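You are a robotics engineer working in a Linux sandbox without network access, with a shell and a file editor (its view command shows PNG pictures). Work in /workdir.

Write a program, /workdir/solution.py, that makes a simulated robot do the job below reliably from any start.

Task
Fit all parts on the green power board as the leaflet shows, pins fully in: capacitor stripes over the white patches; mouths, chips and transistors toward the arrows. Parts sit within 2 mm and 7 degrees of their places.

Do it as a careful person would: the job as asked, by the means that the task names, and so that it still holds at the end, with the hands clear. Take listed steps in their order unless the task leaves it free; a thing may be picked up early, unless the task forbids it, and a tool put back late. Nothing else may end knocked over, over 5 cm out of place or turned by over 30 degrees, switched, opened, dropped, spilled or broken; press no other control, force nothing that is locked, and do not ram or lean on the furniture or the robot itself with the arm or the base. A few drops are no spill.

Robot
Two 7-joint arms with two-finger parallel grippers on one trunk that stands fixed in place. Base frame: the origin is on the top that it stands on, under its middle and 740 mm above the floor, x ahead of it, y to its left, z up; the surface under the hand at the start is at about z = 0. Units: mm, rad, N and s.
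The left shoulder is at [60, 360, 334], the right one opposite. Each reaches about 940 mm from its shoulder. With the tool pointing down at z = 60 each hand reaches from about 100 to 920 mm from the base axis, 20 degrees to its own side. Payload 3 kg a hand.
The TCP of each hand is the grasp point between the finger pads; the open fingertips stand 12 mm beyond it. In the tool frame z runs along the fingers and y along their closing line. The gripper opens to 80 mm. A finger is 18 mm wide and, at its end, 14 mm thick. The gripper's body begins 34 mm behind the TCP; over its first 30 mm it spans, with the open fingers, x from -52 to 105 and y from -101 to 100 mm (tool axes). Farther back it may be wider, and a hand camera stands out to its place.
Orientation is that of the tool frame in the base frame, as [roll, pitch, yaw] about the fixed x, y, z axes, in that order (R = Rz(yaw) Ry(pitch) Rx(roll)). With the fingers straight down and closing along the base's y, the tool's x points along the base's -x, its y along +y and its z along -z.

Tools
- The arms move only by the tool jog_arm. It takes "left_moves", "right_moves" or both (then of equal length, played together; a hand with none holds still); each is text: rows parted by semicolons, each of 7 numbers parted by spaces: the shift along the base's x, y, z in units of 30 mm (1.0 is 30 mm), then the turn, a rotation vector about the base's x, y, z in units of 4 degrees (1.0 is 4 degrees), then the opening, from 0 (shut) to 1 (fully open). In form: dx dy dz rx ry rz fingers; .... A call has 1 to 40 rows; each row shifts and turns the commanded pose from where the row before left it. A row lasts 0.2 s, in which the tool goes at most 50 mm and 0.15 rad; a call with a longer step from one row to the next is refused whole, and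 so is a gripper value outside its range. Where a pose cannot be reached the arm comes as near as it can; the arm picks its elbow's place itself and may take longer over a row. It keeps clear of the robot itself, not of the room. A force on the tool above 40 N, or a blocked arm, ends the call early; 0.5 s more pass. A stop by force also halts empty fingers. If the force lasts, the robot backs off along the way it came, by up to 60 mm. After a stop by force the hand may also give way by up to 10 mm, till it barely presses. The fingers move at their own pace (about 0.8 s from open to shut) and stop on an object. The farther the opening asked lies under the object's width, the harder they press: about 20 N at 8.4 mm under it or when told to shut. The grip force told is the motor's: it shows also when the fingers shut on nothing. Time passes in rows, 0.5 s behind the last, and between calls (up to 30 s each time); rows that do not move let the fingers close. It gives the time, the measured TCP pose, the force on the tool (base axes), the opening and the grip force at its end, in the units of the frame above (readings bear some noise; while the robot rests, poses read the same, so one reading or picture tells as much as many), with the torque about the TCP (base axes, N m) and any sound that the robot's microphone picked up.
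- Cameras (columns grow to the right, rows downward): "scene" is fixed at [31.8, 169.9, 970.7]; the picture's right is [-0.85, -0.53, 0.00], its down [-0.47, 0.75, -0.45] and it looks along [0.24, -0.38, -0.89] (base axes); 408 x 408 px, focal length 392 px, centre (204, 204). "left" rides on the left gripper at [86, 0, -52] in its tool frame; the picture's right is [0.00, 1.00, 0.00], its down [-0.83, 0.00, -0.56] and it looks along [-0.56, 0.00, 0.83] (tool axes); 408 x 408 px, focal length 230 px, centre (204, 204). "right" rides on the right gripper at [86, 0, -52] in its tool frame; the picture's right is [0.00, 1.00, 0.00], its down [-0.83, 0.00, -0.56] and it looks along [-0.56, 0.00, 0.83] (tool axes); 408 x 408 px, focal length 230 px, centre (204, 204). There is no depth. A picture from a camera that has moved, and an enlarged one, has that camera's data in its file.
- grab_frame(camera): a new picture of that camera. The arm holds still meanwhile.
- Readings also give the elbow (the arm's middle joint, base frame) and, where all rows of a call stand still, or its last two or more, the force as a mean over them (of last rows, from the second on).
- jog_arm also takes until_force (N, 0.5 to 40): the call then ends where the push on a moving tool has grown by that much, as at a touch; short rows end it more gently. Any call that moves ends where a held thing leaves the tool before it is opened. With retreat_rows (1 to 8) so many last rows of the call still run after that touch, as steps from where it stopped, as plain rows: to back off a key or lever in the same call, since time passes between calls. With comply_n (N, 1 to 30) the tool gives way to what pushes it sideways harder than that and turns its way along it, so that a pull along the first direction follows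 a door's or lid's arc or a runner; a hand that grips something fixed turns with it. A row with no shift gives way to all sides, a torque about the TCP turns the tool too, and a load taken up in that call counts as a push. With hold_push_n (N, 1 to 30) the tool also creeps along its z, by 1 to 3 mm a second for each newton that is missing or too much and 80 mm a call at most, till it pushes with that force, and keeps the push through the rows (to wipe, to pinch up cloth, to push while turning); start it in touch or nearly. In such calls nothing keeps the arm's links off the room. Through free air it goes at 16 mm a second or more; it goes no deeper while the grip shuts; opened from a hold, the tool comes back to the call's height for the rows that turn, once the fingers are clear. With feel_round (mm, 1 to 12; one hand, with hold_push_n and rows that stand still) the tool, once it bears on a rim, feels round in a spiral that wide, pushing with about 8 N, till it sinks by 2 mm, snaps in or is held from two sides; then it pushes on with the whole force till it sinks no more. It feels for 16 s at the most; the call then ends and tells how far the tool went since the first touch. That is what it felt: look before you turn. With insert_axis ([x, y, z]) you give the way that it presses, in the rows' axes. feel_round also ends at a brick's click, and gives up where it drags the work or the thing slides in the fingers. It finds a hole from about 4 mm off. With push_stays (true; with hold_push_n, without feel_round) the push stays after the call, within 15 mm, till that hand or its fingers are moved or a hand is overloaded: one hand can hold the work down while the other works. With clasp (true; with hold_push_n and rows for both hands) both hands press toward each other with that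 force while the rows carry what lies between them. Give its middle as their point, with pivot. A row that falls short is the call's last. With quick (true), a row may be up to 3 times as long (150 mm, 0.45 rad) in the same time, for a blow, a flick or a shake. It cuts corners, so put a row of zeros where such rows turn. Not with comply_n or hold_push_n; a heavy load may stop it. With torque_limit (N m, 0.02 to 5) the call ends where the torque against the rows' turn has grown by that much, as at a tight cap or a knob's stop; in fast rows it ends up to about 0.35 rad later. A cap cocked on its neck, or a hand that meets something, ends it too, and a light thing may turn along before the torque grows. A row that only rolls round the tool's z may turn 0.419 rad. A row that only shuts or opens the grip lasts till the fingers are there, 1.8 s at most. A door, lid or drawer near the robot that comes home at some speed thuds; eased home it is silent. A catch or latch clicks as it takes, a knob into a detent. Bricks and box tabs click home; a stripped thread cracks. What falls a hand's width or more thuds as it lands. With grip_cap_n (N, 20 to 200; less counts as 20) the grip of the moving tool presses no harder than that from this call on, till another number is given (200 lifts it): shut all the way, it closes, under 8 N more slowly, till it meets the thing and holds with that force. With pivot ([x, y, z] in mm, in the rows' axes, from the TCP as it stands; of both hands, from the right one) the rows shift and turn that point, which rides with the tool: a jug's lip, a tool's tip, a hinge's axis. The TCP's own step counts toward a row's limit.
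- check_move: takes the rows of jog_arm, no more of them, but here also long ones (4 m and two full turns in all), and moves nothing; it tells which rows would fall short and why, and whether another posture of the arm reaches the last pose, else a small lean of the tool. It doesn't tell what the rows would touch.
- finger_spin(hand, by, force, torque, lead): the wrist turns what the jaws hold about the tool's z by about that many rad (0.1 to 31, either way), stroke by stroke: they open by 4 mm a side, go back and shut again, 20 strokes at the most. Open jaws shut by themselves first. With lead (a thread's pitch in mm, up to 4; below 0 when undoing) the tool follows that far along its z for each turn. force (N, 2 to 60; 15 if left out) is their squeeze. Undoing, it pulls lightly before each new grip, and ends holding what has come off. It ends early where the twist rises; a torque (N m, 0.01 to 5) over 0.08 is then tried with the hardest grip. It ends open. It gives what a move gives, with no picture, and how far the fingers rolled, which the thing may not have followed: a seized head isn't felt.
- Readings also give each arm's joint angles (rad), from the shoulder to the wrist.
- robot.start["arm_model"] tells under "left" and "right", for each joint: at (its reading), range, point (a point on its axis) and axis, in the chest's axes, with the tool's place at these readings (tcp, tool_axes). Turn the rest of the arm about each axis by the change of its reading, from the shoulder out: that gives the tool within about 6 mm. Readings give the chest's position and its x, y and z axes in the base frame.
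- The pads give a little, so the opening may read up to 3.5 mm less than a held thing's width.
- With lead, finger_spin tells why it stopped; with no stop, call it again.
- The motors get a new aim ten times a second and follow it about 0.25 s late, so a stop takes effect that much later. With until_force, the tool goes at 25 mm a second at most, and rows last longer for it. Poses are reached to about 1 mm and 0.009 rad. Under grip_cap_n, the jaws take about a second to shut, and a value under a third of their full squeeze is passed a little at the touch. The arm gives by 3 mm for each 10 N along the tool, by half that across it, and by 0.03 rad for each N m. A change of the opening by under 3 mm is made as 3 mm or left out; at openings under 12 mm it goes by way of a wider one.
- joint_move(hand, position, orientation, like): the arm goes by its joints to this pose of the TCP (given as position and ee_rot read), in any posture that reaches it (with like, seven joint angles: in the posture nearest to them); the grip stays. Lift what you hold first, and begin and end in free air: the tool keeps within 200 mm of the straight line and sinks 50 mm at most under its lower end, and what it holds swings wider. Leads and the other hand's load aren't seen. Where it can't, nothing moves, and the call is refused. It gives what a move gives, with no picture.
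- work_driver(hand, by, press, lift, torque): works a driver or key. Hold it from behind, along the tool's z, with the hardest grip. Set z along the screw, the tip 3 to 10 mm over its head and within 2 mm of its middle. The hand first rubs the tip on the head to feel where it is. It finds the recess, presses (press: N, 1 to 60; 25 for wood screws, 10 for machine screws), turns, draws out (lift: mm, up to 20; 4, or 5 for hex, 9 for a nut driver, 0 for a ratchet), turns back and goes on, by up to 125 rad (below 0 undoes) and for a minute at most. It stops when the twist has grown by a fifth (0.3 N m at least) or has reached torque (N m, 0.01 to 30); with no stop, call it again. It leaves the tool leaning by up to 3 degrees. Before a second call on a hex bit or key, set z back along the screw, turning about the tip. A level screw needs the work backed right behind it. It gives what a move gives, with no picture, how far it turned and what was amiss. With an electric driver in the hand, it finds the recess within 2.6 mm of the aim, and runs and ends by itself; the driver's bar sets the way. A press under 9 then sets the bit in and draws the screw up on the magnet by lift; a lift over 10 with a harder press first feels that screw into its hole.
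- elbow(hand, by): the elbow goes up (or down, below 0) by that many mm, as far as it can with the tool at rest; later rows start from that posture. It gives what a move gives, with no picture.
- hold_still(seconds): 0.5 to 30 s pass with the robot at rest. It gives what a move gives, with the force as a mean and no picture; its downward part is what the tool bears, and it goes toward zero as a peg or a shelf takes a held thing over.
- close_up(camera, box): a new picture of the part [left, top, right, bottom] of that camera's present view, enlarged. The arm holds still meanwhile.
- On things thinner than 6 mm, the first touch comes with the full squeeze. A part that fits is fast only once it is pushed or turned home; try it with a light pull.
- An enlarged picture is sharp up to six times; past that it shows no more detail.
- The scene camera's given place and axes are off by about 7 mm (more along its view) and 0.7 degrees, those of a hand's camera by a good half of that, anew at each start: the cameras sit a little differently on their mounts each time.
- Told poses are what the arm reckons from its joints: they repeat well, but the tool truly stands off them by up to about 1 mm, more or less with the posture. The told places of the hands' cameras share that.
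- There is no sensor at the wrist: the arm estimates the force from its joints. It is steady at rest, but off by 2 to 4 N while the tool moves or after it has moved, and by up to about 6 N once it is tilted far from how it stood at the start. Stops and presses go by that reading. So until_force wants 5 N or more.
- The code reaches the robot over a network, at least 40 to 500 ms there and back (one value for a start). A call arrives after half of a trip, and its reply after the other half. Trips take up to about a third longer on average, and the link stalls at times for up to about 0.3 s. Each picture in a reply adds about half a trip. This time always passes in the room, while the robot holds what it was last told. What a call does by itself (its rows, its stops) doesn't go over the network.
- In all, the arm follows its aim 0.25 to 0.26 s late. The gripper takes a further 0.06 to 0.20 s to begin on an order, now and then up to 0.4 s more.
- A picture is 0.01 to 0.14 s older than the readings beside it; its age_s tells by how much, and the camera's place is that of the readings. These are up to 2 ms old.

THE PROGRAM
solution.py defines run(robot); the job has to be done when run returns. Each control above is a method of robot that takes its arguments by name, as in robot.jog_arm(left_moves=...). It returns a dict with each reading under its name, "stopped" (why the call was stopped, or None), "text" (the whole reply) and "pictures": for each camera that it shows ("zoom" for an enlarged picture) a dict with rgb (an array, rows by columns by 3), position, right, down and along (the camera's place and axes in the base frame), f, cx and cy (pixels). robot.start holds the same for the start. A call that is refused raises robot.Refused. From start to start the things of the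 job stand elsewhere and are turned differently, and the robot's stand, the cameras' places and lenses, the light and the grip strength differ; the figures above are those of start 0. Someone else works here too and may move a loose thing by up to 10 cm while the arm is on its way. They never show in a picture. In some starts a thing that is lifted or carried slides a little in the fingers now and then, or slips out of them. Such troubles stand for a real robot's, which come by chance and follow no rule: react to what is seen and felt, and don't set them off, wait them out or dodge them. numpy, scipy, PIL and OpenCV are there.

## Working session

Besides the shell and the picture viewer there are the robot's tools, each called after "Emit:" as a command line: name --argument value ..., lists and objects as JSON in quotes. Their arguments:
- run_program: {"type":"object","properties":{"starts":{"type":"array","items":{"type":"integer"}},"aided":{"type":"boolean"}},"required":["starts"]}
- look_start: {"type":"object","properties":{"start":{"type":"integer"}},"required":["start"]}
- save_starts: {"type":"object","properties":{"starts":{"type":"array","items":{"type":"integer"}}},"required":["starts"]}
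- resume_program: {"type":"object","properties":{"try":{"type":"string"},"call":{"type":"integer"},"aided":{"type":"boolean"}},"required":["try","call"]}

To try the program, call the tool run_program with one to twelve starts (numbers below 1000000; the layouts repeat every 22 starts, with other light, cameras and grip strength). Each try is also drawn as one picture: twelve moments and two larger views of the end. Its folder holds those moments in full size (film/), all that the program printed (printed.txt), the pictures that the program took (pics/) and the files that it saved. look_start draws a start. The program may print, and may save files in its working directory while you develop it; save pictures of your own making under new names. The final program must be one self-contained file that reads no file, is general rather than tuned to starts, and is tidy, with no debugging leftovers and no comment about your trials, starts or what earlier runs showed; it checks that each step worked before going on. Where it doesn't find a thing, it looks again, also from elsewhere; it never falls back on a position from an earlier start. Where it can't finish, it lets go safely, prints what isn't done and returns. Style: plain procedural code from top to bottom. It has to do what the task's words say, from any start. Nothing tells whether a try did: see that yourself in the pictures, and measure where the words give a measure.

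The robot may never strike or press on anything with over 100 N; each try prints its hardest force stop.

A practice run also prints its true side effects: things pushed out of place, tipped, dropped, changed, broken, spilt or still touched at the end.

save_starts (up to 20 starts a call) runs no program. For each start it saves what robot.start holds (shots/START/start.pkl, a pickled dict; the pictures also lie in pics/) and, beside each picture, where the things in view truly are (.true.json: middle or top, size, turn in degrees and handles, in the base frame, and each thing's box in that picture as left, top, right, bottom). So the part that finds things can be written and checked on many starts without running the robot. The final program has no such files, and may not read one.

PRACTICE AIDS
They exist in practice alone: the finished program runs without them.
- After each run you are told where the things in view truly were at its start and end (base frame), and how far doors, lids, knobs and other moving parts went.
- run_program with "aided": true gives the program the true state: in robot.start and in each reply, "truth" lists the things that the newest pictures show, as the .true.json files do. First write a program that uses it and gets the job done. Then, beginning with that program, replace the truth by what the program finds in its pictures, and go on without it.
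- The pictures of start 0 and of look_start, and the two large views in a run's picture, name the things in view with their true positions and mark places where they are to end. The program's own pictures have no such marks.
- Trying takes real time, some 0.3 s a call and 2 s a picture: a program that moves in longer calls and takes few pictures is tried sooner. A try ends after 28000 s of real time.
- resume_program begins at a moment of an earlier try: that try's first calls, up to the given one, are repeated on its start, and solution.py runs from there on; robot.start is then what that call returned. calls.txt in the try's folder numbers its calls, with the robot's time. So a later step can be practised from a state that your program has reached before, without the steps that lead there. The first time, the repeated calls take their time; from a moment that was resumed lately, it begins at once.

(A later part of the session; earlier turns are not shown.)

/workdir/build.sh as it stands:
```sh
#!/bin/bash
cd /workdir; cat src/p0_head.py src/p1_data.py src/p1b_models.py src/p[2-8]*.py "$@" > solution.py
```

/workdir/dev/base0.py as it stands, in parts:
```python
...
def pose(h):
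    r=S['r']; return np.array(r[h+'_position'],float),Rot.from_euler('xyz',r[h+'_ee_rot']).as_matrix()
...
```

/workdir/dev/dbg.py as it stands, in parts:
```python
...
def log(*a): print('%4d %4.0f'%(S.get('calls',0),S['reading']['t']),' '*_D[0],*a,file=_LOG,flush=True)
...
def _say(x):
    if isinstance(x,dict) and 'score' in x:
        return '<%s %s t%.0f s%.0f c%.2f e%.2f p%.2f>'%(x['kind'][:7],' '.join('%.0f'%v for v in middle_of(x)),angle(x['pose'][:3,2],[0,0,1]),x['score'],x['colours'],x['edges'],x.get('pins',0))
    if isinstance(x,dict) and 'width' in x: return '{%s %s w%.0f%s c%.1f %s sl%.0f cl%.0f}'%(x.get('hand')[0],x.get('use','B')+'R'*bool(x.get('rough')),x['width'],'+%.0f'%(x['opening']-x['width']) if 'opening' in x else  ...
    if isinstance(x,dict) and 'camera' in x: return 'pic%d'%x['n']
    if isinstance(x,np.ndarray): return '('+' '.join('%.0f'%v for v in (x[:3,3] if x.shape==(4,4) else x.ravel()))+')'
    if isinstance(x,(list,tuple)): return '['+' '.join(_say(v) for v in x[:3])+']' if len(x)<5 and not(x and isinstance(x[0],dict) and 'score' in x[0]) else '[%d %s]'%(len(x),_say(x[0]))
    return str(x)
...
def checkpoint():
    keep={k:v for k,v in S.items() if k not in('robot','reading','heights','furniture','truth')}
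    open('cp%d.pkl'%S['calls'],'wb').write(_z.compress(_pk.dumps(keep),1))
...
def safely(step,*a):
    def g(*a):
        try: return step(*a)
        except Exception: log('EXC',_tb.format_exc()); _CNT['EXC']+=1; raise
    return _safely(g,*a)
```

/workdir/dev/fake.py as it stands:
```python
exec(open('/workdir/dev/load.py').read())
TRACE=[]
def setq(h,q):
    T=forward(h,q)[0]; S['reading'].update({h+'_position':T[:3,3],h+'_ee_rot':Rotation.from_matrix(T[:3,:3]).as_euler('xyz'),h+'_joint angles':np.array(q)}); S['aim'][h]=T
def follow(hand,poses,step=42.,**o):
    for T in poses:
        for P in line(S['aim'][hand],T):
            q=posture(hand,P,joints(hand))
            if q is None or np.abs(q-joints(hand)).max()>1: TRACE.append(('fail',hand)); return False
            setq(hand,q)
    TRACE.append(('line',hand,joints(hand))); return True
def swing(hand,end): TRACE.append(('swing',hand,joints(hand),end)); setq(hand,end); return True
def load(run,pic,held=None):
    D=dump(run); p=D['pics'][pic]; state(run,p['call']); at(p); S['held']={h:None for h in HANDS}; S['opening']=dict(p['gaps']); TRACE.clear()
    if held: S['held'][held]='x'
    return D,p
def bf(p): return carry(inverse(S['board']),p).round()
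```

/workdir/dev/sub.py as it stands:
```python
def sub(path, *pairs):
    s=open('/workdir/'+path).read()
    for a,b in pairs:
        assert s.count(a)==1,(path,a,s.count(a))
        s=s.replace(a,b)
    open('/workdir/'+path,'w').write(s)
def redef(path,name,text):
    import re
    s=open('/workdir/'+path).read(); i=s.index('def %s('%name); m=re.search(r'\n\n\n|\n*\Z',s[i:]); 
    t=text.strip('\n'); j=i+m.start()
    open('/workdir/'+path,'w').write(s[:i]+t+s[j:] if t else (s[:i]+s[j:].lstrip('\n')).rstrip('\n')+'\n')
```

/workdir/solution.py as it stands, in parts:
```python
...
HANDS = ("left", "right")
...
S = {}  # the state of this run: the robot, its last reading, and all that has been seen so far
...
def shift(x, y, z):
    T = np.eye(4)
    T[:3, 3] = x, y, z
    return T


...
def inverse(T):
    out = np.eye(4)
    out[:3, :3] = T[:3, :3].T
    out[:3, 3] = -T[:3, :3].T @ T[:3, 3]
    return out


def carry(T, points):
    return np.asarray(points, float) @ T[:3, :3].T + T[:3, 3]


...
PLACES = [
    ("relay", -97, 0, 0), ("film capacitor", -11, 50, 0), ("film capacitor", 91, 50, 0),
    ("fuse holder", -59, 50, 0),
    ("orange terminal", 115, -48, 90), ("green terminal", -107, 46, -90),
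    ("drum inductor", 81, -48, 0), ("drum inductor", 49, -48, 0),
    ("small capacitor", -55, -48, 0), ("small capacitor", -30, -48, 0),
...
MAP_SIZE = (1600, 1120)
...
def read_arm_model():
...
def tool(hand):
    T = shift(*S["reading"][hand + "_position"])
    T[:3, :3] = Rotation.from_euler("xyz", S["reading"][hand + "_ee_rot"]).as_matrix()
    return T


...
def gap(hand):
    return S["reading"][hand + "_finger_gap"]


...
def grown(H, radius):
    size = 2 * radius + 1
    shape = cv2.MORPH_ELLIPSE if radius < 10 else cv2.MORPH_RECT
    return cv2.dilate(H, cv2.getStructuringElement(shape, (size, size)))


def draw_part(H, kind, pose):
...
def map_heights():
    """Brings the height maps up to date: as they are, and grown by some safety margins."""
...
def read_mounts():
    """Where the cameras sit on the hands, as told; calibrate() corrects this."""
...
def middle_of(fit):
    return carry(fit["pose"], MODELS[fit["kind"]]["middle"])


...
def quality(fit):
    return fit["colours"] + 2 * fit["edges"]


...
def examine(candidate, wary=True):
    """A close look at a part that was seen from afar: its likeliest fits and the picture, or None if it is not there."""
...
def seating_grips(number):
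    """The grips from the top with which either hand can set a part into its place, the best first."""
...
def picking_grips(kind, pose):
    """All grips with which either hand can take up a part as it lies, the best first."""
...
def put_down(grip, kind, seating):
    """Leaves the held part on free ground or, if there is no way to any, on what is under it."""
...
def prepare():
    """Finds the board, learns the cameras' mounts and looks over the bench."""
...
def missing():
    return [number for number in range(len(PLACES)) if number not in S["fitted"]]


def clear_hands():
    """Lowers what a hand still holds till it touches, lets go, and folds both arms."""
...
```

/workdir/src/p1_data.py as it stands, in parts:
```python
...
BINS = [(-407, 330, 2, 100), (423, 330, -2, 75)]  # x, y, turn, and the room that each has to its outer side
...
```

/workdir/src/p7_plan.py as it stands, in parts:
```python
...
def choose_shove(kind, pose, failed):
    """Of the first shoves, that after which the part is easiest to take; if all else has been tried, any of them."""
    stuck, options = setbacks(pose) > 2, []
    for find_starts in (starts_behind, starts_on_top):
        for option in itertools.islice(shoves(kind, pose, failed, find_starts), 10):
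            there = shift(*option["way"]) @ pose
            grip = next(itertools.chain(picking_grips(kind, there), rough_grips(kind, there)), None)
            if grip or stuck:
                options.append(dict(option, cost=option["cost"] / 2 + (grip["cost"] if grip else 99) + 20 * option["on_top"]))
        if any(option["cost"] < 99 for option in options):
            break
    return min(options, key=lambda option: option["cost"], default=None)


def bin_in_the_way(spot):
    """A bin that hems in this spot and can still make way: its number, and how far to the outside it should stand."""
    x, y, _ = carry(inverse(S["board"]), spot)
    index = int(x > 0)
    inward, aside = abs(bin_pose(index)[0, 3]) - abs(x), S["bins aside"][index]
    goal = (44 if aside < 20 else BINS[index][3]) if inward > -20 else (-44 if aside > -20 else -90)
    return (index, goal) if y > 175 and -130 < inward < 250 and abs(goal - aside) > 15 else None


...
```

```bash
cd /workdir && cat dev/hard.py; cat > /tmp/e.py <<'E'
exec(open('/workdir/dev/sub.py').read())
sub('src/p7_plan.py',
('''    for find_starts in (starts_behind, starts_on_top):
''','''    for find_starts in [starts_behind] + [starts_on_top] * (stuck or not bin_in_the_way(pose[:3, 3])):
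'''),
('''    goal = (44 if aside < 20 else BINS[index][3]) if inward > -20 else (-44 if aside > -20 else -90)
    return (index, goal) if y > 175 and -130 < inward < 250 and abs(goal - aside) > 15 else None''',
'''    goal = -90 if inward < -25 else 44 if aside < 20 and inward > 70 else BINS[index][3]
    return (index, goal) if y > 150 + 45 * (inward > 110) and -120 < inward < 250 and abs(goal - aside) > 15 else None'''))
E
python3 /tmp/e.py; cat dev/cov.py | head -30; grep -h -E "shift_bin" runs/03[0-3]*/log.txt | head -8 | cut -c1-100
```

```text
HARD=[(0, [320.0, -337.0], 0, [('control card', [121.0, -458.0, 4.0])]), (2, [320.0, -136.0], 0, [('film capacitor', [142.0, -245.0, 6.0])]), (4, [320.0, -137.0], 0, [('small capacitor', [480.0, -561.0, 8.0])]), (8, [321.0, -237.0], 0, [('drum inductor', [594.0, -515.0, 9.0])]), (9, [320.0, 63.0], 0, [('small capacitor', [511.0, 498.0, 8.0])]), (10, [320.0, -237.0], 0, [('film capacitor', [155.0, -228.0, 5.0]), ('control card', [82.0, -499.0, 4.0])]), (12, [320.0, -38.0], 0, [('drum inductor', [81.0, -233.0, 8.0]), ('small capacitor', [497.0, 333.0, 8.0])]), (14, [321.0, -237.0], 0, [('control card', [120.0, -457.0, 4.0]), ('large capacitor', [518.0, -585.0, 12.0])]), (17, [319.0, 63.0], 0, [('fuse holder', [456.0, -87.0, 6.0]), ('large capacitor', [374.0, 218.0, 12.0]), ('film capacitor', [557.0, 343.0, 5.0])]), (19, [270.0, -187.0], 0, [('orange terminal', [81.0, -460.0, 7.0]), ('fuse holder', [481.0, -228.0, 6.0])]), (1, [320.0, -37.0], 0, [('small capacitor', [566.0, 256.0, 8.0])]), (18, [320.0, -38.0], 0, [('orange terminal', [280.0, -204.0, 7.0])])]


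TRUST_TRUTH=False; CAP=22*60
def run(robot):
    S.update({"robot": robot, "reading": robot.start, "fitted": [], "seen": [], "setbacks": [], "bins aside": [0, 0]})
    S.update(held={hand: None for hand in HANDS}, aim={hand: tool(hand) for hand in HANDS}, opening={hand: gap(hand) for hand in HANDS}, working="right")
    read_arm_model(); read_mounts()
    try:
        prepare()
        def score(h):
            return np.hypot(*(S['board'][:2,3]-h[1]))+sum(min([np.linalg.norm(middle_of(f)-p) for f in S['seen'] if f['kind']==k]+[60]) for k,p in h[3])/len(h[3])
        h=min(HARD,key=score); log('LAYOUT',h[0],score(h))
        clear_narrows()
        for j,(k,p) in enumerate(h[3]):
            n=next(n for n in missing() if PLACES[n][0]==k)
            S['seen']=[f for f in S['seen'] if f['kind']!=k or lies_near(f,np.array(p),25) or dict.__setitem__(f,'hide',1) or True]
            mine=[f for f in S['seen'] if f['kind']==k and lies_near(f,np.array(p),25)]
            S['seen']=mine+[f for f in S['seen'] if not any(f is m for m in mine)]
            if j==0: safely(fit_part,n); continue
            log('=====',n,k); failed=[]
            for _ in range(5):
                c=next((f for f in S['seen'] if f['kind']==k),None)
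                if not c or move_away(c,failed): break
            log('RESULT',n,_)
        for index in np.flatnonzero(S["bins aside"]): safely(shift_bin, index, 0)
        clear_hands()
    except Cap: log('CAP'); print('cap')
    except Exception: log(_tb.format_exc()); print(_tb.format_exc()[-500:])
    checkpoint(); log('END',S['fitted'],dict(_CNT)); print('fitted',S['fitted'],'cpu',round(_t.process_time()))
_remember=remember
def remember(kind,pose,first=True): _remember(kind,pose,True)
exec(open('/workdir/dev/fake.py').read())
cv2.setNumThreads(1)
C=pickle.load(open('/workdir/dev/cov.pkl','rb')); KINDS=[p[0] for p in PLACES]; _cur=[None]
def setup(n,i):
    """layout n; part i of its list is the target, earlier kinds are gone"""
    if _cur[0]!=n:
        st=pickle.loads(zlib.decompress(C[n]['state'])); S.clear(); S['bins aside']=[0,0]; S.update(st); map_furniture(C[n]['leaflet'],5); _cur[:]=n,st['clutter'],st['foam']
    parts=C[n]['parts']; me=parts[i]; foot=np.zeros(MAP_SIZE,np.float32)
    for p in parts: draw_part(foot,p['kind'],shift(0,0,5)@p['pose'])
    S['foam']=_cur[2].copy(); S['clutter']=np.minimum(_cur[1],CLUTTER)*(grown(foot,12)==0); foot[:]=0
    i_,j_=map_cells(middle_of(me)); m=np.zeros(MAP_SIZE,np.uint8); cv2.circle(m,(int(j_),int(i_)),90,1,-1); m[:900-370,:560+200]=0; S['clutter'][m>0]=0
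    rest=[p for p in parts if p is not me and KINDS.index(p['kind'])>=KINDS.index(me['kind'])]
    for p in rest: draw_part(foot,p['kind'],shift(0,0,5)@p['pose'])
    S['clutter'][grown(foot,2)>0]=TALLEST; S['seen']=[dict(p,rival=False) for p in rest]; number=KINDS.index(me['kind']); S['fitted']=list(range(number)); map_heights()
    S['reading']={}; S['opening']={h:40 for h in HANDS}
    for h in HANDS: setq(h,TUCKED); S['reading'][h+'_finger_gap']=40
    return me['kind'],me['pose'],number
def say(g): return g and '%s %s%s c%.1f'%(g['hand'][0],g['use'],'R'*bool(g.get('rough')),g['cost'])
if __name__=='__main__' and len(sys.argv)>1 and sys.argv[1] in '01':
    for n in range(int(sys.argv[1]),22,2):
        res=[]; t=time.process_time(); cache={}
        for i in range(len(C[n]['parts'])):
            k,pose,number=setup(n,i); cache.setdefault(number,None); seat=cache[number]=cache[number] or seating_grips(number)
            g=choose_grip(k,pose,seat,[])
            if not g or g['use'] not in('seat','hand over'): res.append('%d:%s%s %s'%(i,k[:7],middle_of(dict(kind=k,pose=pose))[:2].round().astype(int).tolist(),say(g)))
        print(n,'%.0fs'%(time.process_time()-t),' | '.join(res),flush=True)
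  71  220  shift_bin 0 44 -> None   
 143  440  RESULT 8 False 352s examine17 push1 shift_bin1 make_room8 put_down2
 184  626  shift_bin 0 0 -> None   
 186  632  END [] {'calibrate': 2, 'seating_grips': 2, 'examine': 31, 'choose_grip': 32, 'push': 1, 
  60  190  shift_bin 0 44 -> None   
 128  319  RESULT 15 True 228s examine4 shift_bin1 put_down1
 288  602  shift_bin 0 0 -> None   
 289  606  END [15, 6] {'calibrate': 2, 'seating_grips': 2, 'examine': 8, 'choose_grip': 14, 'shift_
```

```bash
cd /workdir && cat > dev/hard2.py <<'E'

TRUST_TRUTH=False; CAP=23*60
def run(robot):
    S.update({"robot": robot, "reading": robot.start, "fitted": [], "seen": [], "setbacks": [], "bins aside": [0, 0], "put down": 0})
    S.update(held={hand: None for hand in HANDS}, aim={hand: tool(hand) for hand in HANDS}, opening={hand: gap(hand) for hand in HANDS}, working="right")
    read_arm_model(); read_mounts()
    try:
        prepare(); checkpoint()
        safely(clear_narrows)
        hard=[]
        for f in [f for f in S['seen'] if not f['rival'] and quality(f)>1.15 and f['score']!=500]:
            p=middle_of(f); b=carry(inverse(S['board']),p)
            if b[1]>150 or p[0]<170:
                keep=S['clutter'].copy(),S['seen']; m=np.zeros(MAP_SIZE,np.float32); draw_part(m,f['kind'],shift(0,0,5)@f['pose']); S['clutter'][grown(m,9)>0]=0; S['seen']=[g for g in S['seen'] if g is not f]; map_heights()
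                g=picking_grips(f['kind'],f['pose'])
                S['clutter'],S['seen']=keep; map_heights()
                if not g: hard.append(f)
        hard.sort(key=lambda f:-quality(f)); log('HARD',' '.join(_say(f) for f in hard))
        for j,f in enumerate(hard[:5]):
            k=f['kind']; n=next(n for n in missing() if PLACES[n][0]==k); seat=seating_grips(n); failed=[]; log('=====',100+j,k); t=S['reading']['t']; g=None; S['put down']=0
            for _ in range(7):
                found=examine(f)
                if not found: break
                g=safely(fetch,*found,seat,failed)
                if g: put_down(g,k,[]); break
                f=min([x for x in S['seen'] if x['kind']==k and x['score']==500] or [f],key=lambda x:np.linalg.norm(middle_of(x)-middle_of(found[0][0])))
            log('RESULT',100+j,k,middle_of(f).round(),'taken' if g else 'STUCK' if found else 'none',_+1,'%.0fs'%(S['reading']['t']-t))
        for index in np.flatnonzero(np.abs(S["bins aside"])>10): safely(shift_bin, index, 0)
        for n in (15,16,17,13,14): safely(fit_part,n)
        clear_hands()
    except Cap: log('CAP')
    except Exception: log(_tb.format_exc()); print(_tb.format_exc()[-500:])
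    checkpoint(); log('END',S['fitted'])
E
./build.sh dev/dbg.py dev/hard2.py && python3 -c "import ast;ast.parse(open('solution.py').read())" && OMP_NUM_THREADS=1 python3 dev/t14.py 034_start100:731 | head -1
```

```text
034_start100:731 small capacitor [498. 334.   8.] r moveR c12.6 (2s)
Exception ignored on flushing sys.stdout:
BrokenPipeError: [Errno 32] Broken pipe
```

Emit:
run_program --starts '[0,2,4,9,10,11,12,14,15,19,20,21]' --aided true

```text
start 0: the program ran to its end; ended at 545 s after 210 calls; force stops 0; side effects: pb relay0 is still touched; picture: runs/035_start0/film.png
truly, at the start (base frame, mm): fuse holder middle [494.0, -488.0, 6.0], turned 4.0 degrees; yellow film capacitor middle [496.0, -360.0, 6.0], turned 97.0 degrees; yellow film capacitor middle [88.0, -196.0, 6.0], turned 30.0 degrees; blue relay middle [503.0, 39.0, 7.0], turned -52.0 degrees; green terminal middle [164.0, 80.0, 7.0], turned 70.0 degrees; orange terminal middle [222.0, -332.0, 7.0], turned 40.0 degrees; drum inductor middle [540.0, -577.0, 9.0], turned 44.0 degrees; drum inductor middle [184.0, -426.0, 9.0], turned -37.0 degrees; small capacitor middle [214.0, -791.0, 8.0], turned -111.0 degrees; small capacitor middle [183.0, -217.0, 8.0], turned 68.0 degrees; small capacitor middle [417.0, -277.0, 8.0], turned -106.0 degrees; small capacitor middle [414.0, 62.0, 8.0], turned -179.0 degrees; ring choke middle [222.0, -182.0, 17.0], turned -169.0 degrees; large transformer middle [189.0, -752.0, 18.0], turned -99.0 degrees; large capacitor middle [520.0, -97.0, 12.0], turned 110.0 degrees; large capacitor middle [188.0, -670.0, 13.0], turned 22.0 degrees
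truly, at the end (base frame, mm): fuse holder middle [439.0, -399.0, 6.0], turned 48.0 degrees; yellow film capacitor middle [496.0, -360.0, 6.0], turned 97.0 degrees; yellow film capacitor middle [88.0, -196.0, 6.0], turned 30.0 degrees; blue relay middle [179.0, -123.0, 9.0], turned -7.0 degrees; orange terminal middle [222.0, -332.0, 7.0], turned 40.0 degrees; drum inductor middle [439.0, -338.0, 9.0], turned 56.0 degrees; small capacitor middle [214.0, -791.0, 8.0], turned -111.0 degrees; small capacitor middle [183.0, -217.0, 8.0], turned 68.0 degrees; small capacitor middle [417.0, -277.0, 8.0], turned -106.0 degrees; small capacitor middle [414.0, 62.0, 8.0], turned -179.0 degrees; ring choke middle [222.0, -182.0, 17.0], turned -169.0 degrees; large transformer middle [189.0, -752.0, 18.0], turned -99.0 degrees; large capacitor middle [520.0, -97.0, 12.0], turned 110.0 degrees; large capacitor middle [188.0, -670.0, 13.0], turned 22.0 degrees; heat sink middle [464.0, -213.0, 7.0], turned 134.0 degrees; pink parts carrier middle [355.0, -57.0, 4.0], turned -90.0 degrees

start 2: the program ran to its end; ended at 580 s after 292 calls; force stops 0; side effects: none; picture: runs/035_start2/film.png
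truly, at the start (base frame, mm): fuse holder middle [341.0, -611.0, 6.0], turned -93.0 degrees; yellow film capacitor middle [145.0, -248.0, 6.0], turned -128.0 degrees; yellow film capacitor middle [180.0, -45.0, 6.0], turned -119.0 degrees; blue relay middle [95.0, -92.0, 13.0], turned -32.0 degrees; green terminal middle [488.0, -144.0, 7.0], turned -173.0 degrees; orange terminal middle [177.0, -165.0, 7.0], turned 3.0 degrees; drum inductor middle [460.0, -145.0, 9.0], turned -75.0 degrees; drum inductor middle [324.0, -309.0, 9.0], turned -174.0 degrees; small capacitor middle [236.0, -544.0, 8.0], turned 114.0 degrees; small capacitor middle [85.0, 54.0, 8.0], turned -172.0 degrees; small capacitor middle [465.0, 8.0, 8.0], turned -159.0 degrees; small capacitor middle [184.0, 275.0, 8.0], turned -12.0 degrees; ring choke middle [457.0, -64.0, 17.0], turned 161.0 degrees; large transformer middle [506.0, -210.0, 18.0], turned -90.0 degrees; red control card middle [443.0, -211.0, 4.0], turned -158.0 degrees; large capacitor middle [511.0, 232.0, 12.0], turned 111.0 degrees
truly, at the end (base frame, mm): fuse holder middle [341.0, -611.0, 6.0], turned -93.0 degrees; yellow film capacitor middle [520.0, -78.0, 6.0], turned 5.0 degrees; yellow film capacitor middle [180.0, -45.0, 6.0], turned -119.0 degrees; blue relay middle [95.0, -92.0, 13.0], turned -32.0 degrees; green terminal middle [524.0, -22.0, 7.0], turned 61.0 degrees; orange terminal middle [177.0, -165.0, 7.0], turned 3.0 degrees; drum inductor middle [460.0, -147.0, 9.0], turned -74.0 degrees; drum inductor middle [324.0, -309.0, 9.0], turned -174.0 degrees; small capacitor middle [236.0, -544.0, 8.0], turned 114.0 degrees; small capacitor middle [85.0, 54.0, 8.0], turned -172.0 degrees; small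 capacitor middle [465.0, 8.0, 8.0], turned -159.0 degrees; small capacitor middle [184.0, 275.0, 8.0], turned -12.0 degrees; ring choke middle [457.0, -64.0, 17.0], turned 161.0 degrees; large transformer middle [506.0, -210.0, 18.0], turned -90.0 degrees; red control card middle [443.0, -211.0, 4.0], turned -158.0 degrees; large capacitor middle [321.0, -122.0, 38.0], turned -90.0 degrees

start 4: the program ran to its end; ended at 605 s after 217 calls; force stops 0; side effects: none; picture: runs/035_start4/film.png
truly, at the start (base frame, mm): fuse holder middle [265.0, -494.0, 15.0], turned 112.0 degrees; yellow film capacitor middle [168.0, -129.0, 6.0], turned -38.0 degrees; yellow film capacitor middle [496.0, 246.0, 6.0], turned 34.0 degrees; blue relay middle [446.0, 174.0, 17.0], turned -113.0 degrees; green terminal middle [330.0, 271.0, 7.0], turned -14.0 degrees; orange terminal middle [312.0, -306.0, 7.0], turned 179.0 degrees; drum inductor middle [445.0, -184.0, 9.0], turned -166.0 degrees; drum inductor middle [605.0, -396.0, 9.0], turned -1.0 degrees; small capacitor middle [480.0, -559.0, 8.0], turned 14.0 degrees; small capacitor middle [136.0, 227.0, 8.0], turned -82.0 degrees; small capacitor middle [145.0, 82.0, 8.0], turned 7.0 degrees; ring choke middle [139.0, 149.0, 17.0], turned 88.0 degrees; large transformer middle [489.0, -283.0, 18.0], turned 152.0 degrees; red control card middle [320.0, -531.0, 10.0], turned -76.0 degrees; large capacitor middle [267.0, 11.0, 20.0], turned 73.0 degrees; large capacitor middle [503.0, -220.0, 13.0], turned -77.0 degrees
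truly, at the end (base frame, mm): fuse holder middle [265.0, -494.0, 15.0], turned 112.0 degrees; yellow film capacitor middle [168.0, -129.0, 6.0], turned -38.0 degrees; yellow film capacitor middle [438.0, -75.0, 6.0], turned 20.0 degrees; blue relay middle [446.0, 174.0, 17.0], turned -113.0 degrees; green terminal middle [330.0, 271.0, 7.0], turned -14.0 degrees; orange terminal middle [312.0, -306.0, 7.0], turned 179.0 degrees; drum inductor middle [445.0, -184.0, 9.0], turned -166.0 degrees; drum inductor middle [503.0, 0.0, 9.0], turned 86.0 degrees; small capacitor middle [498.0, -57.0, 8.0], turned 10.0 degrees; small capacitor middle [136.0, 227.0, 8.0], turned -82.0 degrees; small capacitor middle [404.0, -44.0, 15.0], turned 22.0 degrees; small capacitor middle [145.0, 82.0, 8.0], turned 7.0 degrees; ring choke middle [139.0, 149.0, 17.0], turned 88.0 degrees; large transformer middle [489.0, -283.0, 18.0], turned 152.0 degrees; red control card middle [320.0, -531.0, 10.0], turned -76.0 degrees; large capacitor middle [267.0, 11.0, 20.0], turned 73.0 degrees

start 9: the program ran to its end; ended at 502 s after 180 calls; force stops 0; side effects: none; picture: runs/035_start9/film.png
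truly, at the start (base frame, mm): fuse holder middle [314.0, -105.0, 6.0], turned -134.0 degrees; yellow film capacitor middle [440.0, 198.0, 6.0], turned 143.0 degrees; yellow film capacitor middle [506.0, 125.0, 6.0], turned 118.0 degrees; blue relay middle [142.0, 462.0, 13.0], turned -61.0 degrees; orange terminal middle [621.0, -174.0, 7.0], turned -115.0 degrees; drum inductor middle [462.0, -16.0, 9.0], turned -43.0 degrees; drum inductor middle [483.0, 154.0, 9.0], turned -92.0 degrees; small capacitor middle [339.0, -390.0, 8.0], turned 14.0 degrees; small capacitor middle [187.0, 219.0, 8.0], turned -81.0 degrees; small capacitor middle [210.0, 338.0, 8.0], turned -89.0 degrees; small capacitor middle [509.0, 496.0, 8.0], turned 141.0 degrees; ring choke middle [450.0, 84.0, 17.0], turned 5.0 degrees; red control card middle [549.0, -216.0, 4.0], turned -78.0 degrees; large capacitor middle [549.0, 321.0, 13.0], turned 125.0 degrees; large capacitor middle [535.0, 23.0, 13.0], turned -60.0 degrees; heat sink middle [210.0, 111.0, 7.0], turned 178.0 degrees
truly, at the end (base frame, mm): fuse holder middle [314.0, -105.0, 6.0], turned -134.0 degrees; yellow film capacitor middle [440.0, 198.0, 6.0], turned 143.0 degrees; yellow film capacitor middle [501.0, 100.0, 6.0], turned 141.0 degrees; blue relay middle [142.0, 462.0, 13.0], turned -61.0 degrees; orange terminal middle [630.0, -189.0, 7.0], turned -69.0 degrees; drum inductor middle [462.0, -16.0, 9.0], turned -43.0 degrees; drum inductor middle [483.0, 154.0, 9.0], turned -92.0 degrees; small capacitor middle [339.0, -390.0, 8.0], turned 14.0 degrees; small capacitor middle [187.0, 219.0, 8.0], turned -81.0 degrees; small capacitor middle [210.0, 338.0, 8.0], turned -89.0 degrees; small capacitor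 middle [509.0, 496.0, 8.0], turned 141.0 degrees; ring choke middle [450.0, 84.0, 17.0], turned 5.0 degrees; large transformer middle [101.0, -77.0, 18.0], turned -120.0 degrees; red control card middle [202.0, 3.0, 4.0], turned -34.0 degrees; large capacitor middle [549.0, 321.0, 13.0], turned 125.0 degrees; large capacitor middle [537.0, 20.0, 13.0], turned -61.0 degrees

start 10: the program ran to its end; ended at 518 s after 185 calls; force stops 0; side effects: pb bulk0 is still touched; picture: runs/035_start10/film.png
truly, at the start (base frame, mm): fuse holder middle [412.0, -339.0, 9.0], turned 44.0 degrees; yellow film capacitor middle [156.0, -225.0, 6.0], turned -3.0 degrees; yellow film capacitor middle [436.0, -190.0, 6.0], turned -162.0 degrees; blue relay middle [381.0, -60.0, 16.0], turned -152.0 degrees; green terminal middle [122.0, -105.0, 7.0], turned 134.0 degrees; orange terminal middle [396.0, -502.0, 16.0], turned -85.0 degrees; drum inductor middle [295.0, -394.0, 12.0], turned -168.0 degrees; drum inductor middle [518.0, -502.0, 9.0], turned -42.0 degrees; small capacitor middle [453.0, -270.0, 8.0], turned 12.0 degrees; small capacitor middle [521.0, 47.0, 8.0], turned -162.0 degrees; small capacitor middle [509.0, -270.0, 8.0], turned -47.0 degrees; small capacitor middle [501.0, 14.0, 8.0], turned -87.0 degrees; ring choke middle [527.0, -135.0, 17.0], turned 163.0 degrees; large transformer middle [182.0, -409.0, 18.0], turned 90.0 degrees; large capacitor middle [176.0, -188.0, 13.0], turned 41.0 degrees; large capacitor middle [187.0, -235.0, 13.0], turned -37.0 degrees
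truly, at the end (base frame, mm): fuse holder middle [412.0, -339.0, 9.0], turned 44.0 degrees; yellow film capacitor middle [436.0, -190.0, 6.0], turned -162.0 degrees; blue relay middle [381.0, -60.0, 16.0], turned -152.0 degrees; green terminal middle [122.0, -105.0, 7.0], turned 134.0 degrees; orange terminal middle [396.0, -502.0, 16.0], turned -85.0 degrees; drum inductor middle [295.0, -394.0, 12.0], turned -168.0 degrees; drum inductor middle [518.0, -502.0, 9.0], turned -42.0 degrees; small capacitor middle [453.0, -270.0, 8.0], turned 12.0 degrees; small capacitor middle [521.0, 47.0, 8.0], turned -162.0 degrees; small capacitor middle [509.0, -270.0, 8.0], turned -47.0 degrees; small capacitor middle [501.0, 14.0, 8.0], turned -87.0 degrees; ring choke middle [527.0, -135.0, 17.0], turned 163.0 degrees; large transformer middle [136.0, -492.0, 18.0], turned 132.0 degrees; red control card middle [91.0, -504.0, 4.0], turned 114.0 degrees; large capacitor middle [321.0, -184.0, 44.0], turned -90.0 degrees; large capacitor middle [187.0, -235.0, 13.0], turned -37.0 degrees

start 11: the program ran to its end; ended at 573 s after 218 calls; force stops 0; side effects: none; picture: runs/035_start11/film.png
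truly, at the start (base frame, mm): fuse holder middle [513.0, -512.0, 6.0], turned 73.0 degrees; yellow film capacitor middle [165.0, 134.0, 6.0], turned -86.0 degrees; yellow film capacitor middle [147.0, -250.0, 6.0], turned -40.0 degrees; blue relay middle [499.0, -124.0, 13.0], turned -145.0 degrees; green terminal middle [93.0, 108.0, 7.0], turned 54.0 degrees; orange terminal middle [196.0, -351.0, 7.0], turned -100.0 degrees; drum inductor middle [223.0, -374.0, 9.0], turned 50.0 degrees; drum inductor middle [445.0, -373.0, 9.0], turned 110.0 degrees; small capacitor middle [422.0, -643.0, 8.0], turned 0.0 degrees; small capacitor middle [464.0, -181.0, 8.0], turned 114.0 degrees; small capacitor middle [413.0, -115.0, 8.0], turned -122.0 degrees; small capacitor middle [199.0, -112.0, 8.0], turned 66.0 degrees; ring choke middle [176.0, -182.0, 17.0], turned -43.0 degrees; red control card middle [582.0, -463.0, 4.0], turned 94.0 degrees; large capacitor middle [137.0, -127.0, 13.0], turned 175.0 degrees; large capacitor middle [474.0, -382.0, 13.0], turned 166.0 degrees
truly, at the end (base frame, mm): fuse holder middle [513.0, -512.0, 6.0], turned 73.0 degrees; yellow film capacitor middle [165.0, 134.0, 6.0], turned -86.0 degrees; yellow film capacitor middle [180.0, -1.0, 6.0], turned -175.0 degrees; blue relay middle [499.0, -124.0, 13.0], turned -145.0 degrees; green terminal middle [93.0, 108.0, 7.0], turned 54.0 degrees; orange terminal middle [179.0, -62.0, 7.0], turned -29.0 degrees; drum inductor middle [225.0, -378.0, 9.0], turned 64.0 degrees; drum inductor middle [445.0, -373.0, 9.0], turned 110.0 degrees; small capacitor middle [422.0, -643.0, 8.0], turned 0.0 degrees; small capacitor middle [464.0, -181.0, 8.0], turned 114.0 degrees; small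 capacitor middle [413.0, -115.0, 8.0], turned -122.0 degrees; small capacitor middle [199.0, -112.0, 8.0], turned 66.0 degrees; ring choke middle [176.0, -182.0, 17.0], turned -43.0 degrees; red control card middle [439.0, -299.0, 4.0], turned -131.0 degrees; large capacitor middle [137.0, -127.0, 13.0], turned 175.0 degrees; large capacitor middle [177.0, 59.0, 13.0], turned -105.0 degrees

start 12: the program ran to its end; ended at 591 s after 215 calls; force stops 0; side effects: none; picture: runs/035_start12/film.png
truly, at the start (base frame, mm): fuse holder middle [399.0, -208.0, 6.0], turned -172.0 degrees; yellow film capacitor middle [398.0, 128.0, 6.0], turned 3.0 degrees; yellow film capacitor middle [450.0, 17.0, 6.0], turned 100.0 degrees; blue relay middle [189.0, 125.0, 13.0], turned 30.0 degrees; green terminal middle [203.0, 265.0, 7.0], turned -149.0 degrees; orange terminal middle [223.0, -87.0, 7.0], turned -114.0 degrees; drum inductor middle [513.0, -292.0, 9.0], turned -164.0 degrees; drum inductor middle [79.0, -232.0, 9.0], turned 53.0 degrees; small capacitor middle [457.0, -131.0, 8.0], turned -14.0 degrees; small capacitor middle [314.0, 122.0, 8.0], turned -177.0 degrees; small capacitor middle [498.0, 332.0, 8.0], turned -154.0 degrees; small capacitor middle [426.0, 91.0, 8.0], turned 27.0 degrees; ring choke middle [504.0, 52.0, 17.0], turned 34.0 degrees; large transformer middle [187.0, -205.0, 18.0], turned -96.0 degrees; red control card middle [215.0, 31.0, 4.0], turned -157.0 degrees; large capacitor middle [570.0, 262.0, 13.0], turned 55.0 degrees
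truly, at the end (base frame, mm): fuse holder middle [399.0, -208.0, 6.0], turned -172.0 degrees; yellow film capacitor middle [398.0, 128.0, 6.0], turned 3.0 degrees; yellow film capacitor middle [450.0, 17.0, 6.0], turned 100.0 degrees; blue relay middle [189.0, 125.0, 13.0], turned 30.0 degrees; green terminal middle [203.0, 265.0, 7.0], turned -149.0 degrees; orange terminal middle [223.0, -87.0, 7.0], turned -114.0 degrees; drum inductor middle [513.0, -292.0, 9.0], turned -164.0 degrees; drum inductor middle [197.0, -16.0, 9.0], turned 35.0 degrees; small capacitor middle [432.0, -84.0, 8.0], turned 68.0 degrees; small capacitor middle [314.0, 122.0, 8.0], turned -177.0 degrees; small capacitor middle [519.0, -24.0, 8.0], turned 118.0 degrees; small capacitor middle [426.0, 91.0, 8.0], turned 27.0 degrees; ring choke middle [504.0, 52.0, 17.0], turned 34.0 degrees; large transformer middle [187.0, -205.0, 18.0], turned -96.0 degrees; red control card middle [215.0, 31.0, 4.0], turned -157.0 degrees; large capacitor middle [570.0, 262.0, 13.0], turned 55.0 degrees

start 14: the program ran to its end; ended at 552 s after 231 calls; force stops 0; side effects: pb bulk0 is still touched; picture: runs/035_start14/film.png
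truly, at the start (base frame, mm): fuse holder middle [242.0, -715.0, 6.0], turned -131.0 degrees; yellow film capacitor middle [120.0, -154.0, 6.0], turned 25.0 degrees; yellow film capacitor middle [515.0, -243.0, 6.0], turned 46.0 degrees; blue relay middle [165.0, -101.0, 13.0], turned -91.0 degrees; green terminal middle [457.0, -105.0, 7.0], turned 177.0 degrees; orange terminal middle [346.0, -407.0, 7.0], turned 89.0 degrees; drum inductor middle [318.0, -426.0, 17.0], turned 180.0 degrees; drum inductor middle [430.0, -386.0, 9.0], turned -40.0 degrees; small capacitor middle [430.0, -258.0, 8.0], turned -150.0 degrees; small capacitor middle [470.0, -59.0, 8.0], turned 178.0 degrees; small capacitor middle [151.0, -182.0, 8.0], turned 5.0 degrees; small capacitor middle [436.0, -164.0, 8.0], turned -128.0 degrees; ring choke middle [473.0, -180.0, 17.0], turned -144.0 degrees; large transformer middle [451.0, -636.0, 21.0], turned 30.0 degrees; large capacitor middle [73.0, -112.0, 13.0], turned -60.0 degrees; large capacitor middle [516.0, -584.0, 12.0], turned 83.0 degrees
truly, at the end (base frame, mm): fuse holder middle [242.0, -715.0, 6.0], turned -131.0 degrees; yellow film capacitor middle [120.0, -154.0, 6.0], turned 25.0 degrees; yellow film capacitor middle [506.0, -60.0, 6.0], turned 91.0 degrees; blue relay middle [165.0, -101.0, 13.0], turned -91.0 degrees; green terminal middle [457.0, -105.0, 7.0], turned 177.0 degrees; orange terminal middle [346.0, -407.0, 7.0], turned 89.0 degrees; drum inductor middle [318.0, -426.0, 17.0], turned 180.0 degrees; drum inductor middle [430.0, -386.0, 9.0], turned -40.0 degrees; small capacitor middle [430.0, -258.0, 8.0], turned -150.0 degrees; small capacitor middle [470.0, -59.0, 8.0], turned 178.0 degrees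; small capacitor middle [151.0, -182.0, 8.0], turned 5.0 degrees; ring choke middle [473.0, -180.0, 17.0], turned -144.0 degrees; large transformer middle [451.0, -636.0, 21.0], turned 30.0 degrees; large capacitor middle [411.0, 6.0, 158.0], turned 89.0 degrees; large capacitor middle [320.0, -183.0, 38.0], turned -90.0 degrees; heat sink middle [437.0, -317.0, 7.0], turned 30.0 degrees

start 15: the program ran to its end; ended at 573 s after 263 calls; force stops 0; side effects: pb sink1 is still touched; picture: runs/035_start15/film.png
truly, at the start (base frame, mm): fuse holder middle [450.0, -87.0, 6.0], turned 164.0 degrees; yellow film capacitor middle [529.0, 186.0, 6.0], turned -120.0 degrees; yellow film capacitor middle [513.0, -123.0, 6.0], turned -115.0 degrees; blue relay middle [307.0, 364.0, 13.0], turned -148.0 degrees; green terminal middle [511.0, 128.0, 7.0], turned -33.0 degrees; orange terminal middle [387.0, -472.0, 7.0], turned 143.0 degrees; drum inductor middle [409.0, -491.0, 9.0], turned 61.0 degrees; drum inductor middle [423.0, -46.0, 9.0], turned -148.0 degrees; small capacitor middle [140.0, -135.0, 8.0], turned -133.0 degrees; small capacitor middle [132.0, 31.0, 8.0], turned 144.0 degrees; small capacitor middle [522.0, 47.0, 8.0], turned 55.0 degrees; small capacitor middle [340.0, 415.0, 8.0], turned -104.0 degrees; ring choke middle [503.0, -8.0, 17.0], turned 175.0 degrees; large transformer middle [526.0, -283.0, 18.0], turned 43.0 degrees; red control card middle [193.0, -379.0, 4.0], turned 93.0 degrees; large capacitor middle [201.0, 302.0, 12.0], turned -85.0 degrees
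truly, at the end (base frame, mm): fuse holder middle [450.0, -87.0, 6.0], turned 164.0 degrees; yellow film capacitor middle [529.0, 186.0, 6.0], turned -120.0 degrees; blue relay middle [307.0, 364.0, 13.0], turned -148.0 degrees; green terminal middle [498.0, -63.0, 7.0], turned -31.0 degrees; drum inductor middle [423.0, -46.0, 9.0], turned -148.0 degrees; small capacitor middle [140.0, -135.0, 8.0], turned -133.0 degrees; small capacitor middle [132.0, 31.0, 8.0], turned 144.0 degrees; small capacitor middle [455.0, -136.0, 8.0], turned 59.0 degrees; small capacitor middle [340.0, 415.0, 8.0], turned -104.0 degrees; ring choke middle [503.0, -8.0, 17.0], turned 175.0 degrees; red control card middle [193.0, -379.0, 4.0], turned 93.0 degrees; large capacitor middle [320.0, 16.0, 38.0], turned -90.0 degrees; large capacitor middle [320.0, -22.0, 38.0], turned -90.0 degrees; heat sink middle [440.0, 22.0, 7.0], turned 1.0 degrees; heat sink middle [409.0, 186.0, 164.0], turned 0.0 degrees; pink parts carrier middle [355.0, 243.0, 4.0], turned -90.0 degrees

start 19: the program ran to its end; ended at 551 s after 280 calls; force stops 0; side effects: none; picture: runs/035_start19/film.png
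truly, at the start (base frame, mm): fuse holder middle [482.0, -225.0, 6.0], turned 26.0 degrees; yellow film capacitor middle [381.0, -51.0, 6.0], turned 111.0 degrees; yellow film capacitor middle [460.0, -159.0, 6.0], turned -108.0 degrees; blue relay middle [549.0, 0.0, 13.0], turned 106.0 degrees; green terminal middle [77.0, 171.0, 7.0], turned 67.0 degrees; drum inductor middle [466.0, -251.0, 9.0], turned 11.0 degrees; small capacitor middle [480.0, -334.0, 8.0], turned 27.0 degrees; small capacitor middle [381.0, -216.0, 8.0], turned -82.0 degrees; small capacitor middle [487.0, 13.0, 8.0], turned -59.0 degrees; small capacitor middle [231.0, 232.0, 8.0], turned 132.0 degrees; ring choke middle [117.0, -107.0, 17.0], turned -172.0 degrees; large transformer middle [41.0, -194.0, 18.0], turned 129.0 degrees; red control card middle [140.0, -216.0, 4.0], turned 19.0 degrees; large capacitor middle [162.0, -69.0, 13.0], turned 53.0 degrees; large capacitor middle [396.0, -598.0, 13.0], turned 126.0 degrees; heat sink middle [110.0, 86.0, 7.0], turned 123.0 degrees
truly, at the end (base frame, mm): fuse holder middle [479.0, 65.0, 6.0], turned 20.0 degrees; yellow film capacitor middle [381.0, -51.0, 6.0], turned 111.0 degrees; yellow film capacitor middle [460.0, -159.0, 6.0], turned -108.0 degrees; blue relay middle [401.0, -120.0, 13.0], turned 105.0 degrees; green terminal middle [77.0, 171.0, 7.0], turned 67.0 degrees; orange terminal middle [82.0, -462.0, 7.0], turned 36.0 degrees; drum inductor middle [440.0, -62.0, 9.0], turned 11.0 degrees; drum inductor middle [157.0, -573.0, 9.0], turned 92.0 degrees; small capacitor middle [480.0, -334.0, 8.0], turned 27.0 degrees; small capacitor middle [381.0, -216.0, 8.0], turned -82.0 degrees; small capacitor middle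 [487.0, 13.0, 8.0], turned -59.0 degrees; large transformer middle [41.0, -194.0, 18.0], turned 129.0 degrees; red control card middle [140.0, -216.0, 4.0], turned 19.0 degrees; large capacitor middle [270.0, -134.0, 38.0], turned -89.0 degrees; large capacitor middle [270.0, -172.0, 38.0], turned -90.0 degrees; heat sink middle [110.0, 86.0, 7.0], turned 123.0 degrees

start 20: the program ran to its end; ended at 574 s after 242 calls; force stops 0; side effects: pb bulk0 is still touched; picture: runs/035_start20/film.png
truly, at the start (base frame, mm): fuse holder middle [440.0, -29.0, 6.0], turned 65.0 degrees; yellow film capacitor middle [444.0, -85.0, 6.0], turned 154.0 degrees; yellow film capacitor middle [144.0, 252.0, 6.0], turned -171.0 degrees; blue relay middle [531.0, 71.0, 13.0], turned 95.0 degrees; green terminal middle [539.0, 231.0, 7.0], turned -147.0 degrees; orange terminal middle [144.0, -125.0, 7.0], turned -108.0 degrees; drum inductor middle [530.0, -341.0, 9.0], turned 102.0 degrees; drum inductor middle [300.0, -444.0, 9.0], turned -79.0 degrees; small capacitor middle [158.0, -166.0, 8.0], turned -117.0 degrees; small capacitor middle [218.0, 351.0, 8.0], turned -22.0 degrees; small capacitor middle [531.0, 20.0, 8.0], turned 92.0 degrees; small capacitor middle [171.0, 196.0, 8.0], turned 125.0 degrees; ring choke middle [179.0, 78.0, 17.0], turned -24.0 degrees; large transformer middle [427.0, -190.0, 18.0], turned 30.0 degrees; red control card middle [437.0, 81.0, 4.0], turned -169.0 degrees; large capacitor middle [264.0, 329.0, 24.0], turned -93.0 degrees
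truly, at the end (base frame, mm): fuse holder middle [440.0, -29.0, 6.0], turned 65.0 degrees; yellow film capacitor middle [444.0, -85.0, 6.0], turned 154.0 degrees; blue relay middle [531.0, 71.0, 13.0], turned 95.0 degrees; green terminal middle [539.0, 231.0, 7.0], turned -147.0 degrees; drum inductor middle [480.0, 17.0, 9.0], turned -10.0 degrees; drum inductor middle [300.0, -444.0, 9.0], turned -79.0 degrees; small capacitor middle [218.0, 351.0, 8.0], turned -22.0 degrees; small capacitor middle [531.0, 20.0, 8.0], turned 92.0 degrees; small capacitor middle [482.0, -139.0, 8.0], turned -79.0 degrees; large transformer middle [427.0, -190.0, 18.0], turned 30.0 degrees; red control card middle [437.0, 81.0, 4.0], turned -169.0 degrees; large capacitor middle [270.0, 297.0, 87.0], turned -89.0 degrees; heat sink middle [499.0, -42.0, 7.0], turned 161.0 degrees; heat sink middle [150.0, 21.0, 7.0], turned -70.0 degrees; pink parts carrier middle [355.0, 243.0, 4.0], turned -90.0 degrees; charger board middle [281.0, 415.0, 9.0], turned -89.0 degrees

start 21: the program ran to its end; ended at 454 s after 158 calls; force stops 0; side effects: none; picture: runs/035_start21/film.png
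truly, at the start (base frame, mm): fuse holder middle [475.0, -284.0, 6.0], turned 162.0 degrees; yellow film capacitor middle [451.0, 16.0, 6.0], turned -149.0 degrees; yellow film capacitor middle [336.0, 357.0, 7.0], turned -152.0 degrees; blue relay middle [404.0, 84.0, 13.0], turned -127.0 degrees; green terminal middle [405.0, 9.0, 7.0], turned -106.0 degrees; orange terminal middle [134.0, -61.0, 7.0], turned 55.0 degrees; drum inductor middle [448.0, -167.0, 9.0], turned -110.0 degrees; drum inductor middle [449.0, -131.0, 9.0], turned -89.0 degrees; small capacitor middle [368.0, -51.0, 8.0], turned 134.0 degrees; small capacitor middle [312.0, 443.0, 8.0], turned -56.0 degrees; small capacitor middle [482.0, 242.0, 8.0], turned -30.0 degrees; small capacitor middle [71.0, 148.0, 8.0], turned 169.0 degrees; ring choke middle [105.0, 58.0, 17.0], turned 87.0 degrees; large transformer middle [455.0, -46.0, 18.0], turned 53.0 degrees; red control card middle [394.0, -453.0, 4.0], turned -114.0 degrees; large capacitor middle [-30.0, 126.0, 13.0], turned 98.0 degrees
truly, at the end (base frame, mm): fuse holder middle [475.0, -284.0, 6.0], turned 162.0 degrees; yellow film capacitor middle [398.0, -162.0, 6.0], turned 123.0 degrees; blue relay middle [404.0, 84.0, 13.0], turned -127.0 degrees; green terminal middle [405.0, 9.0, 7.0], turned -106.0 degrees; orange terminal middle [134.0, -61.0, 7.0], turned 55.0 degrees; drum inductor middle [448.0, -167.0, 9.0], turned -110.0 degrees; drum inductor middle [465.0, 16.0, 9.0], turned -120.0 degrees; small capacitor middle [368.0, -51.0, 8.0], turned 134.0 degrees; small capacitor middle [482.0, 242.0, 8.0], turned -30.0 degrees; large transformer middle [455.0, -46.0, 18.0], turned 53.0 degrees; red control card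 middle [394.0, -453.0, 4.0], turned -114.0 degrees; large capacitor middle [-30.0, 126.0, 13.0], turned 98.0 degrees; large capacitor middle [113.0, -290.0, 12.0], turned -124.0 degrees; heat sink middle [399.0, -101.0, 7.0], turned -123.0 degrees; pink parts carrier middle [305.0, 243.0, 4.0], turned -90.0 degrees; charger board middle [230.0, 415.0, 9.0], turned -89.0 degrees
```

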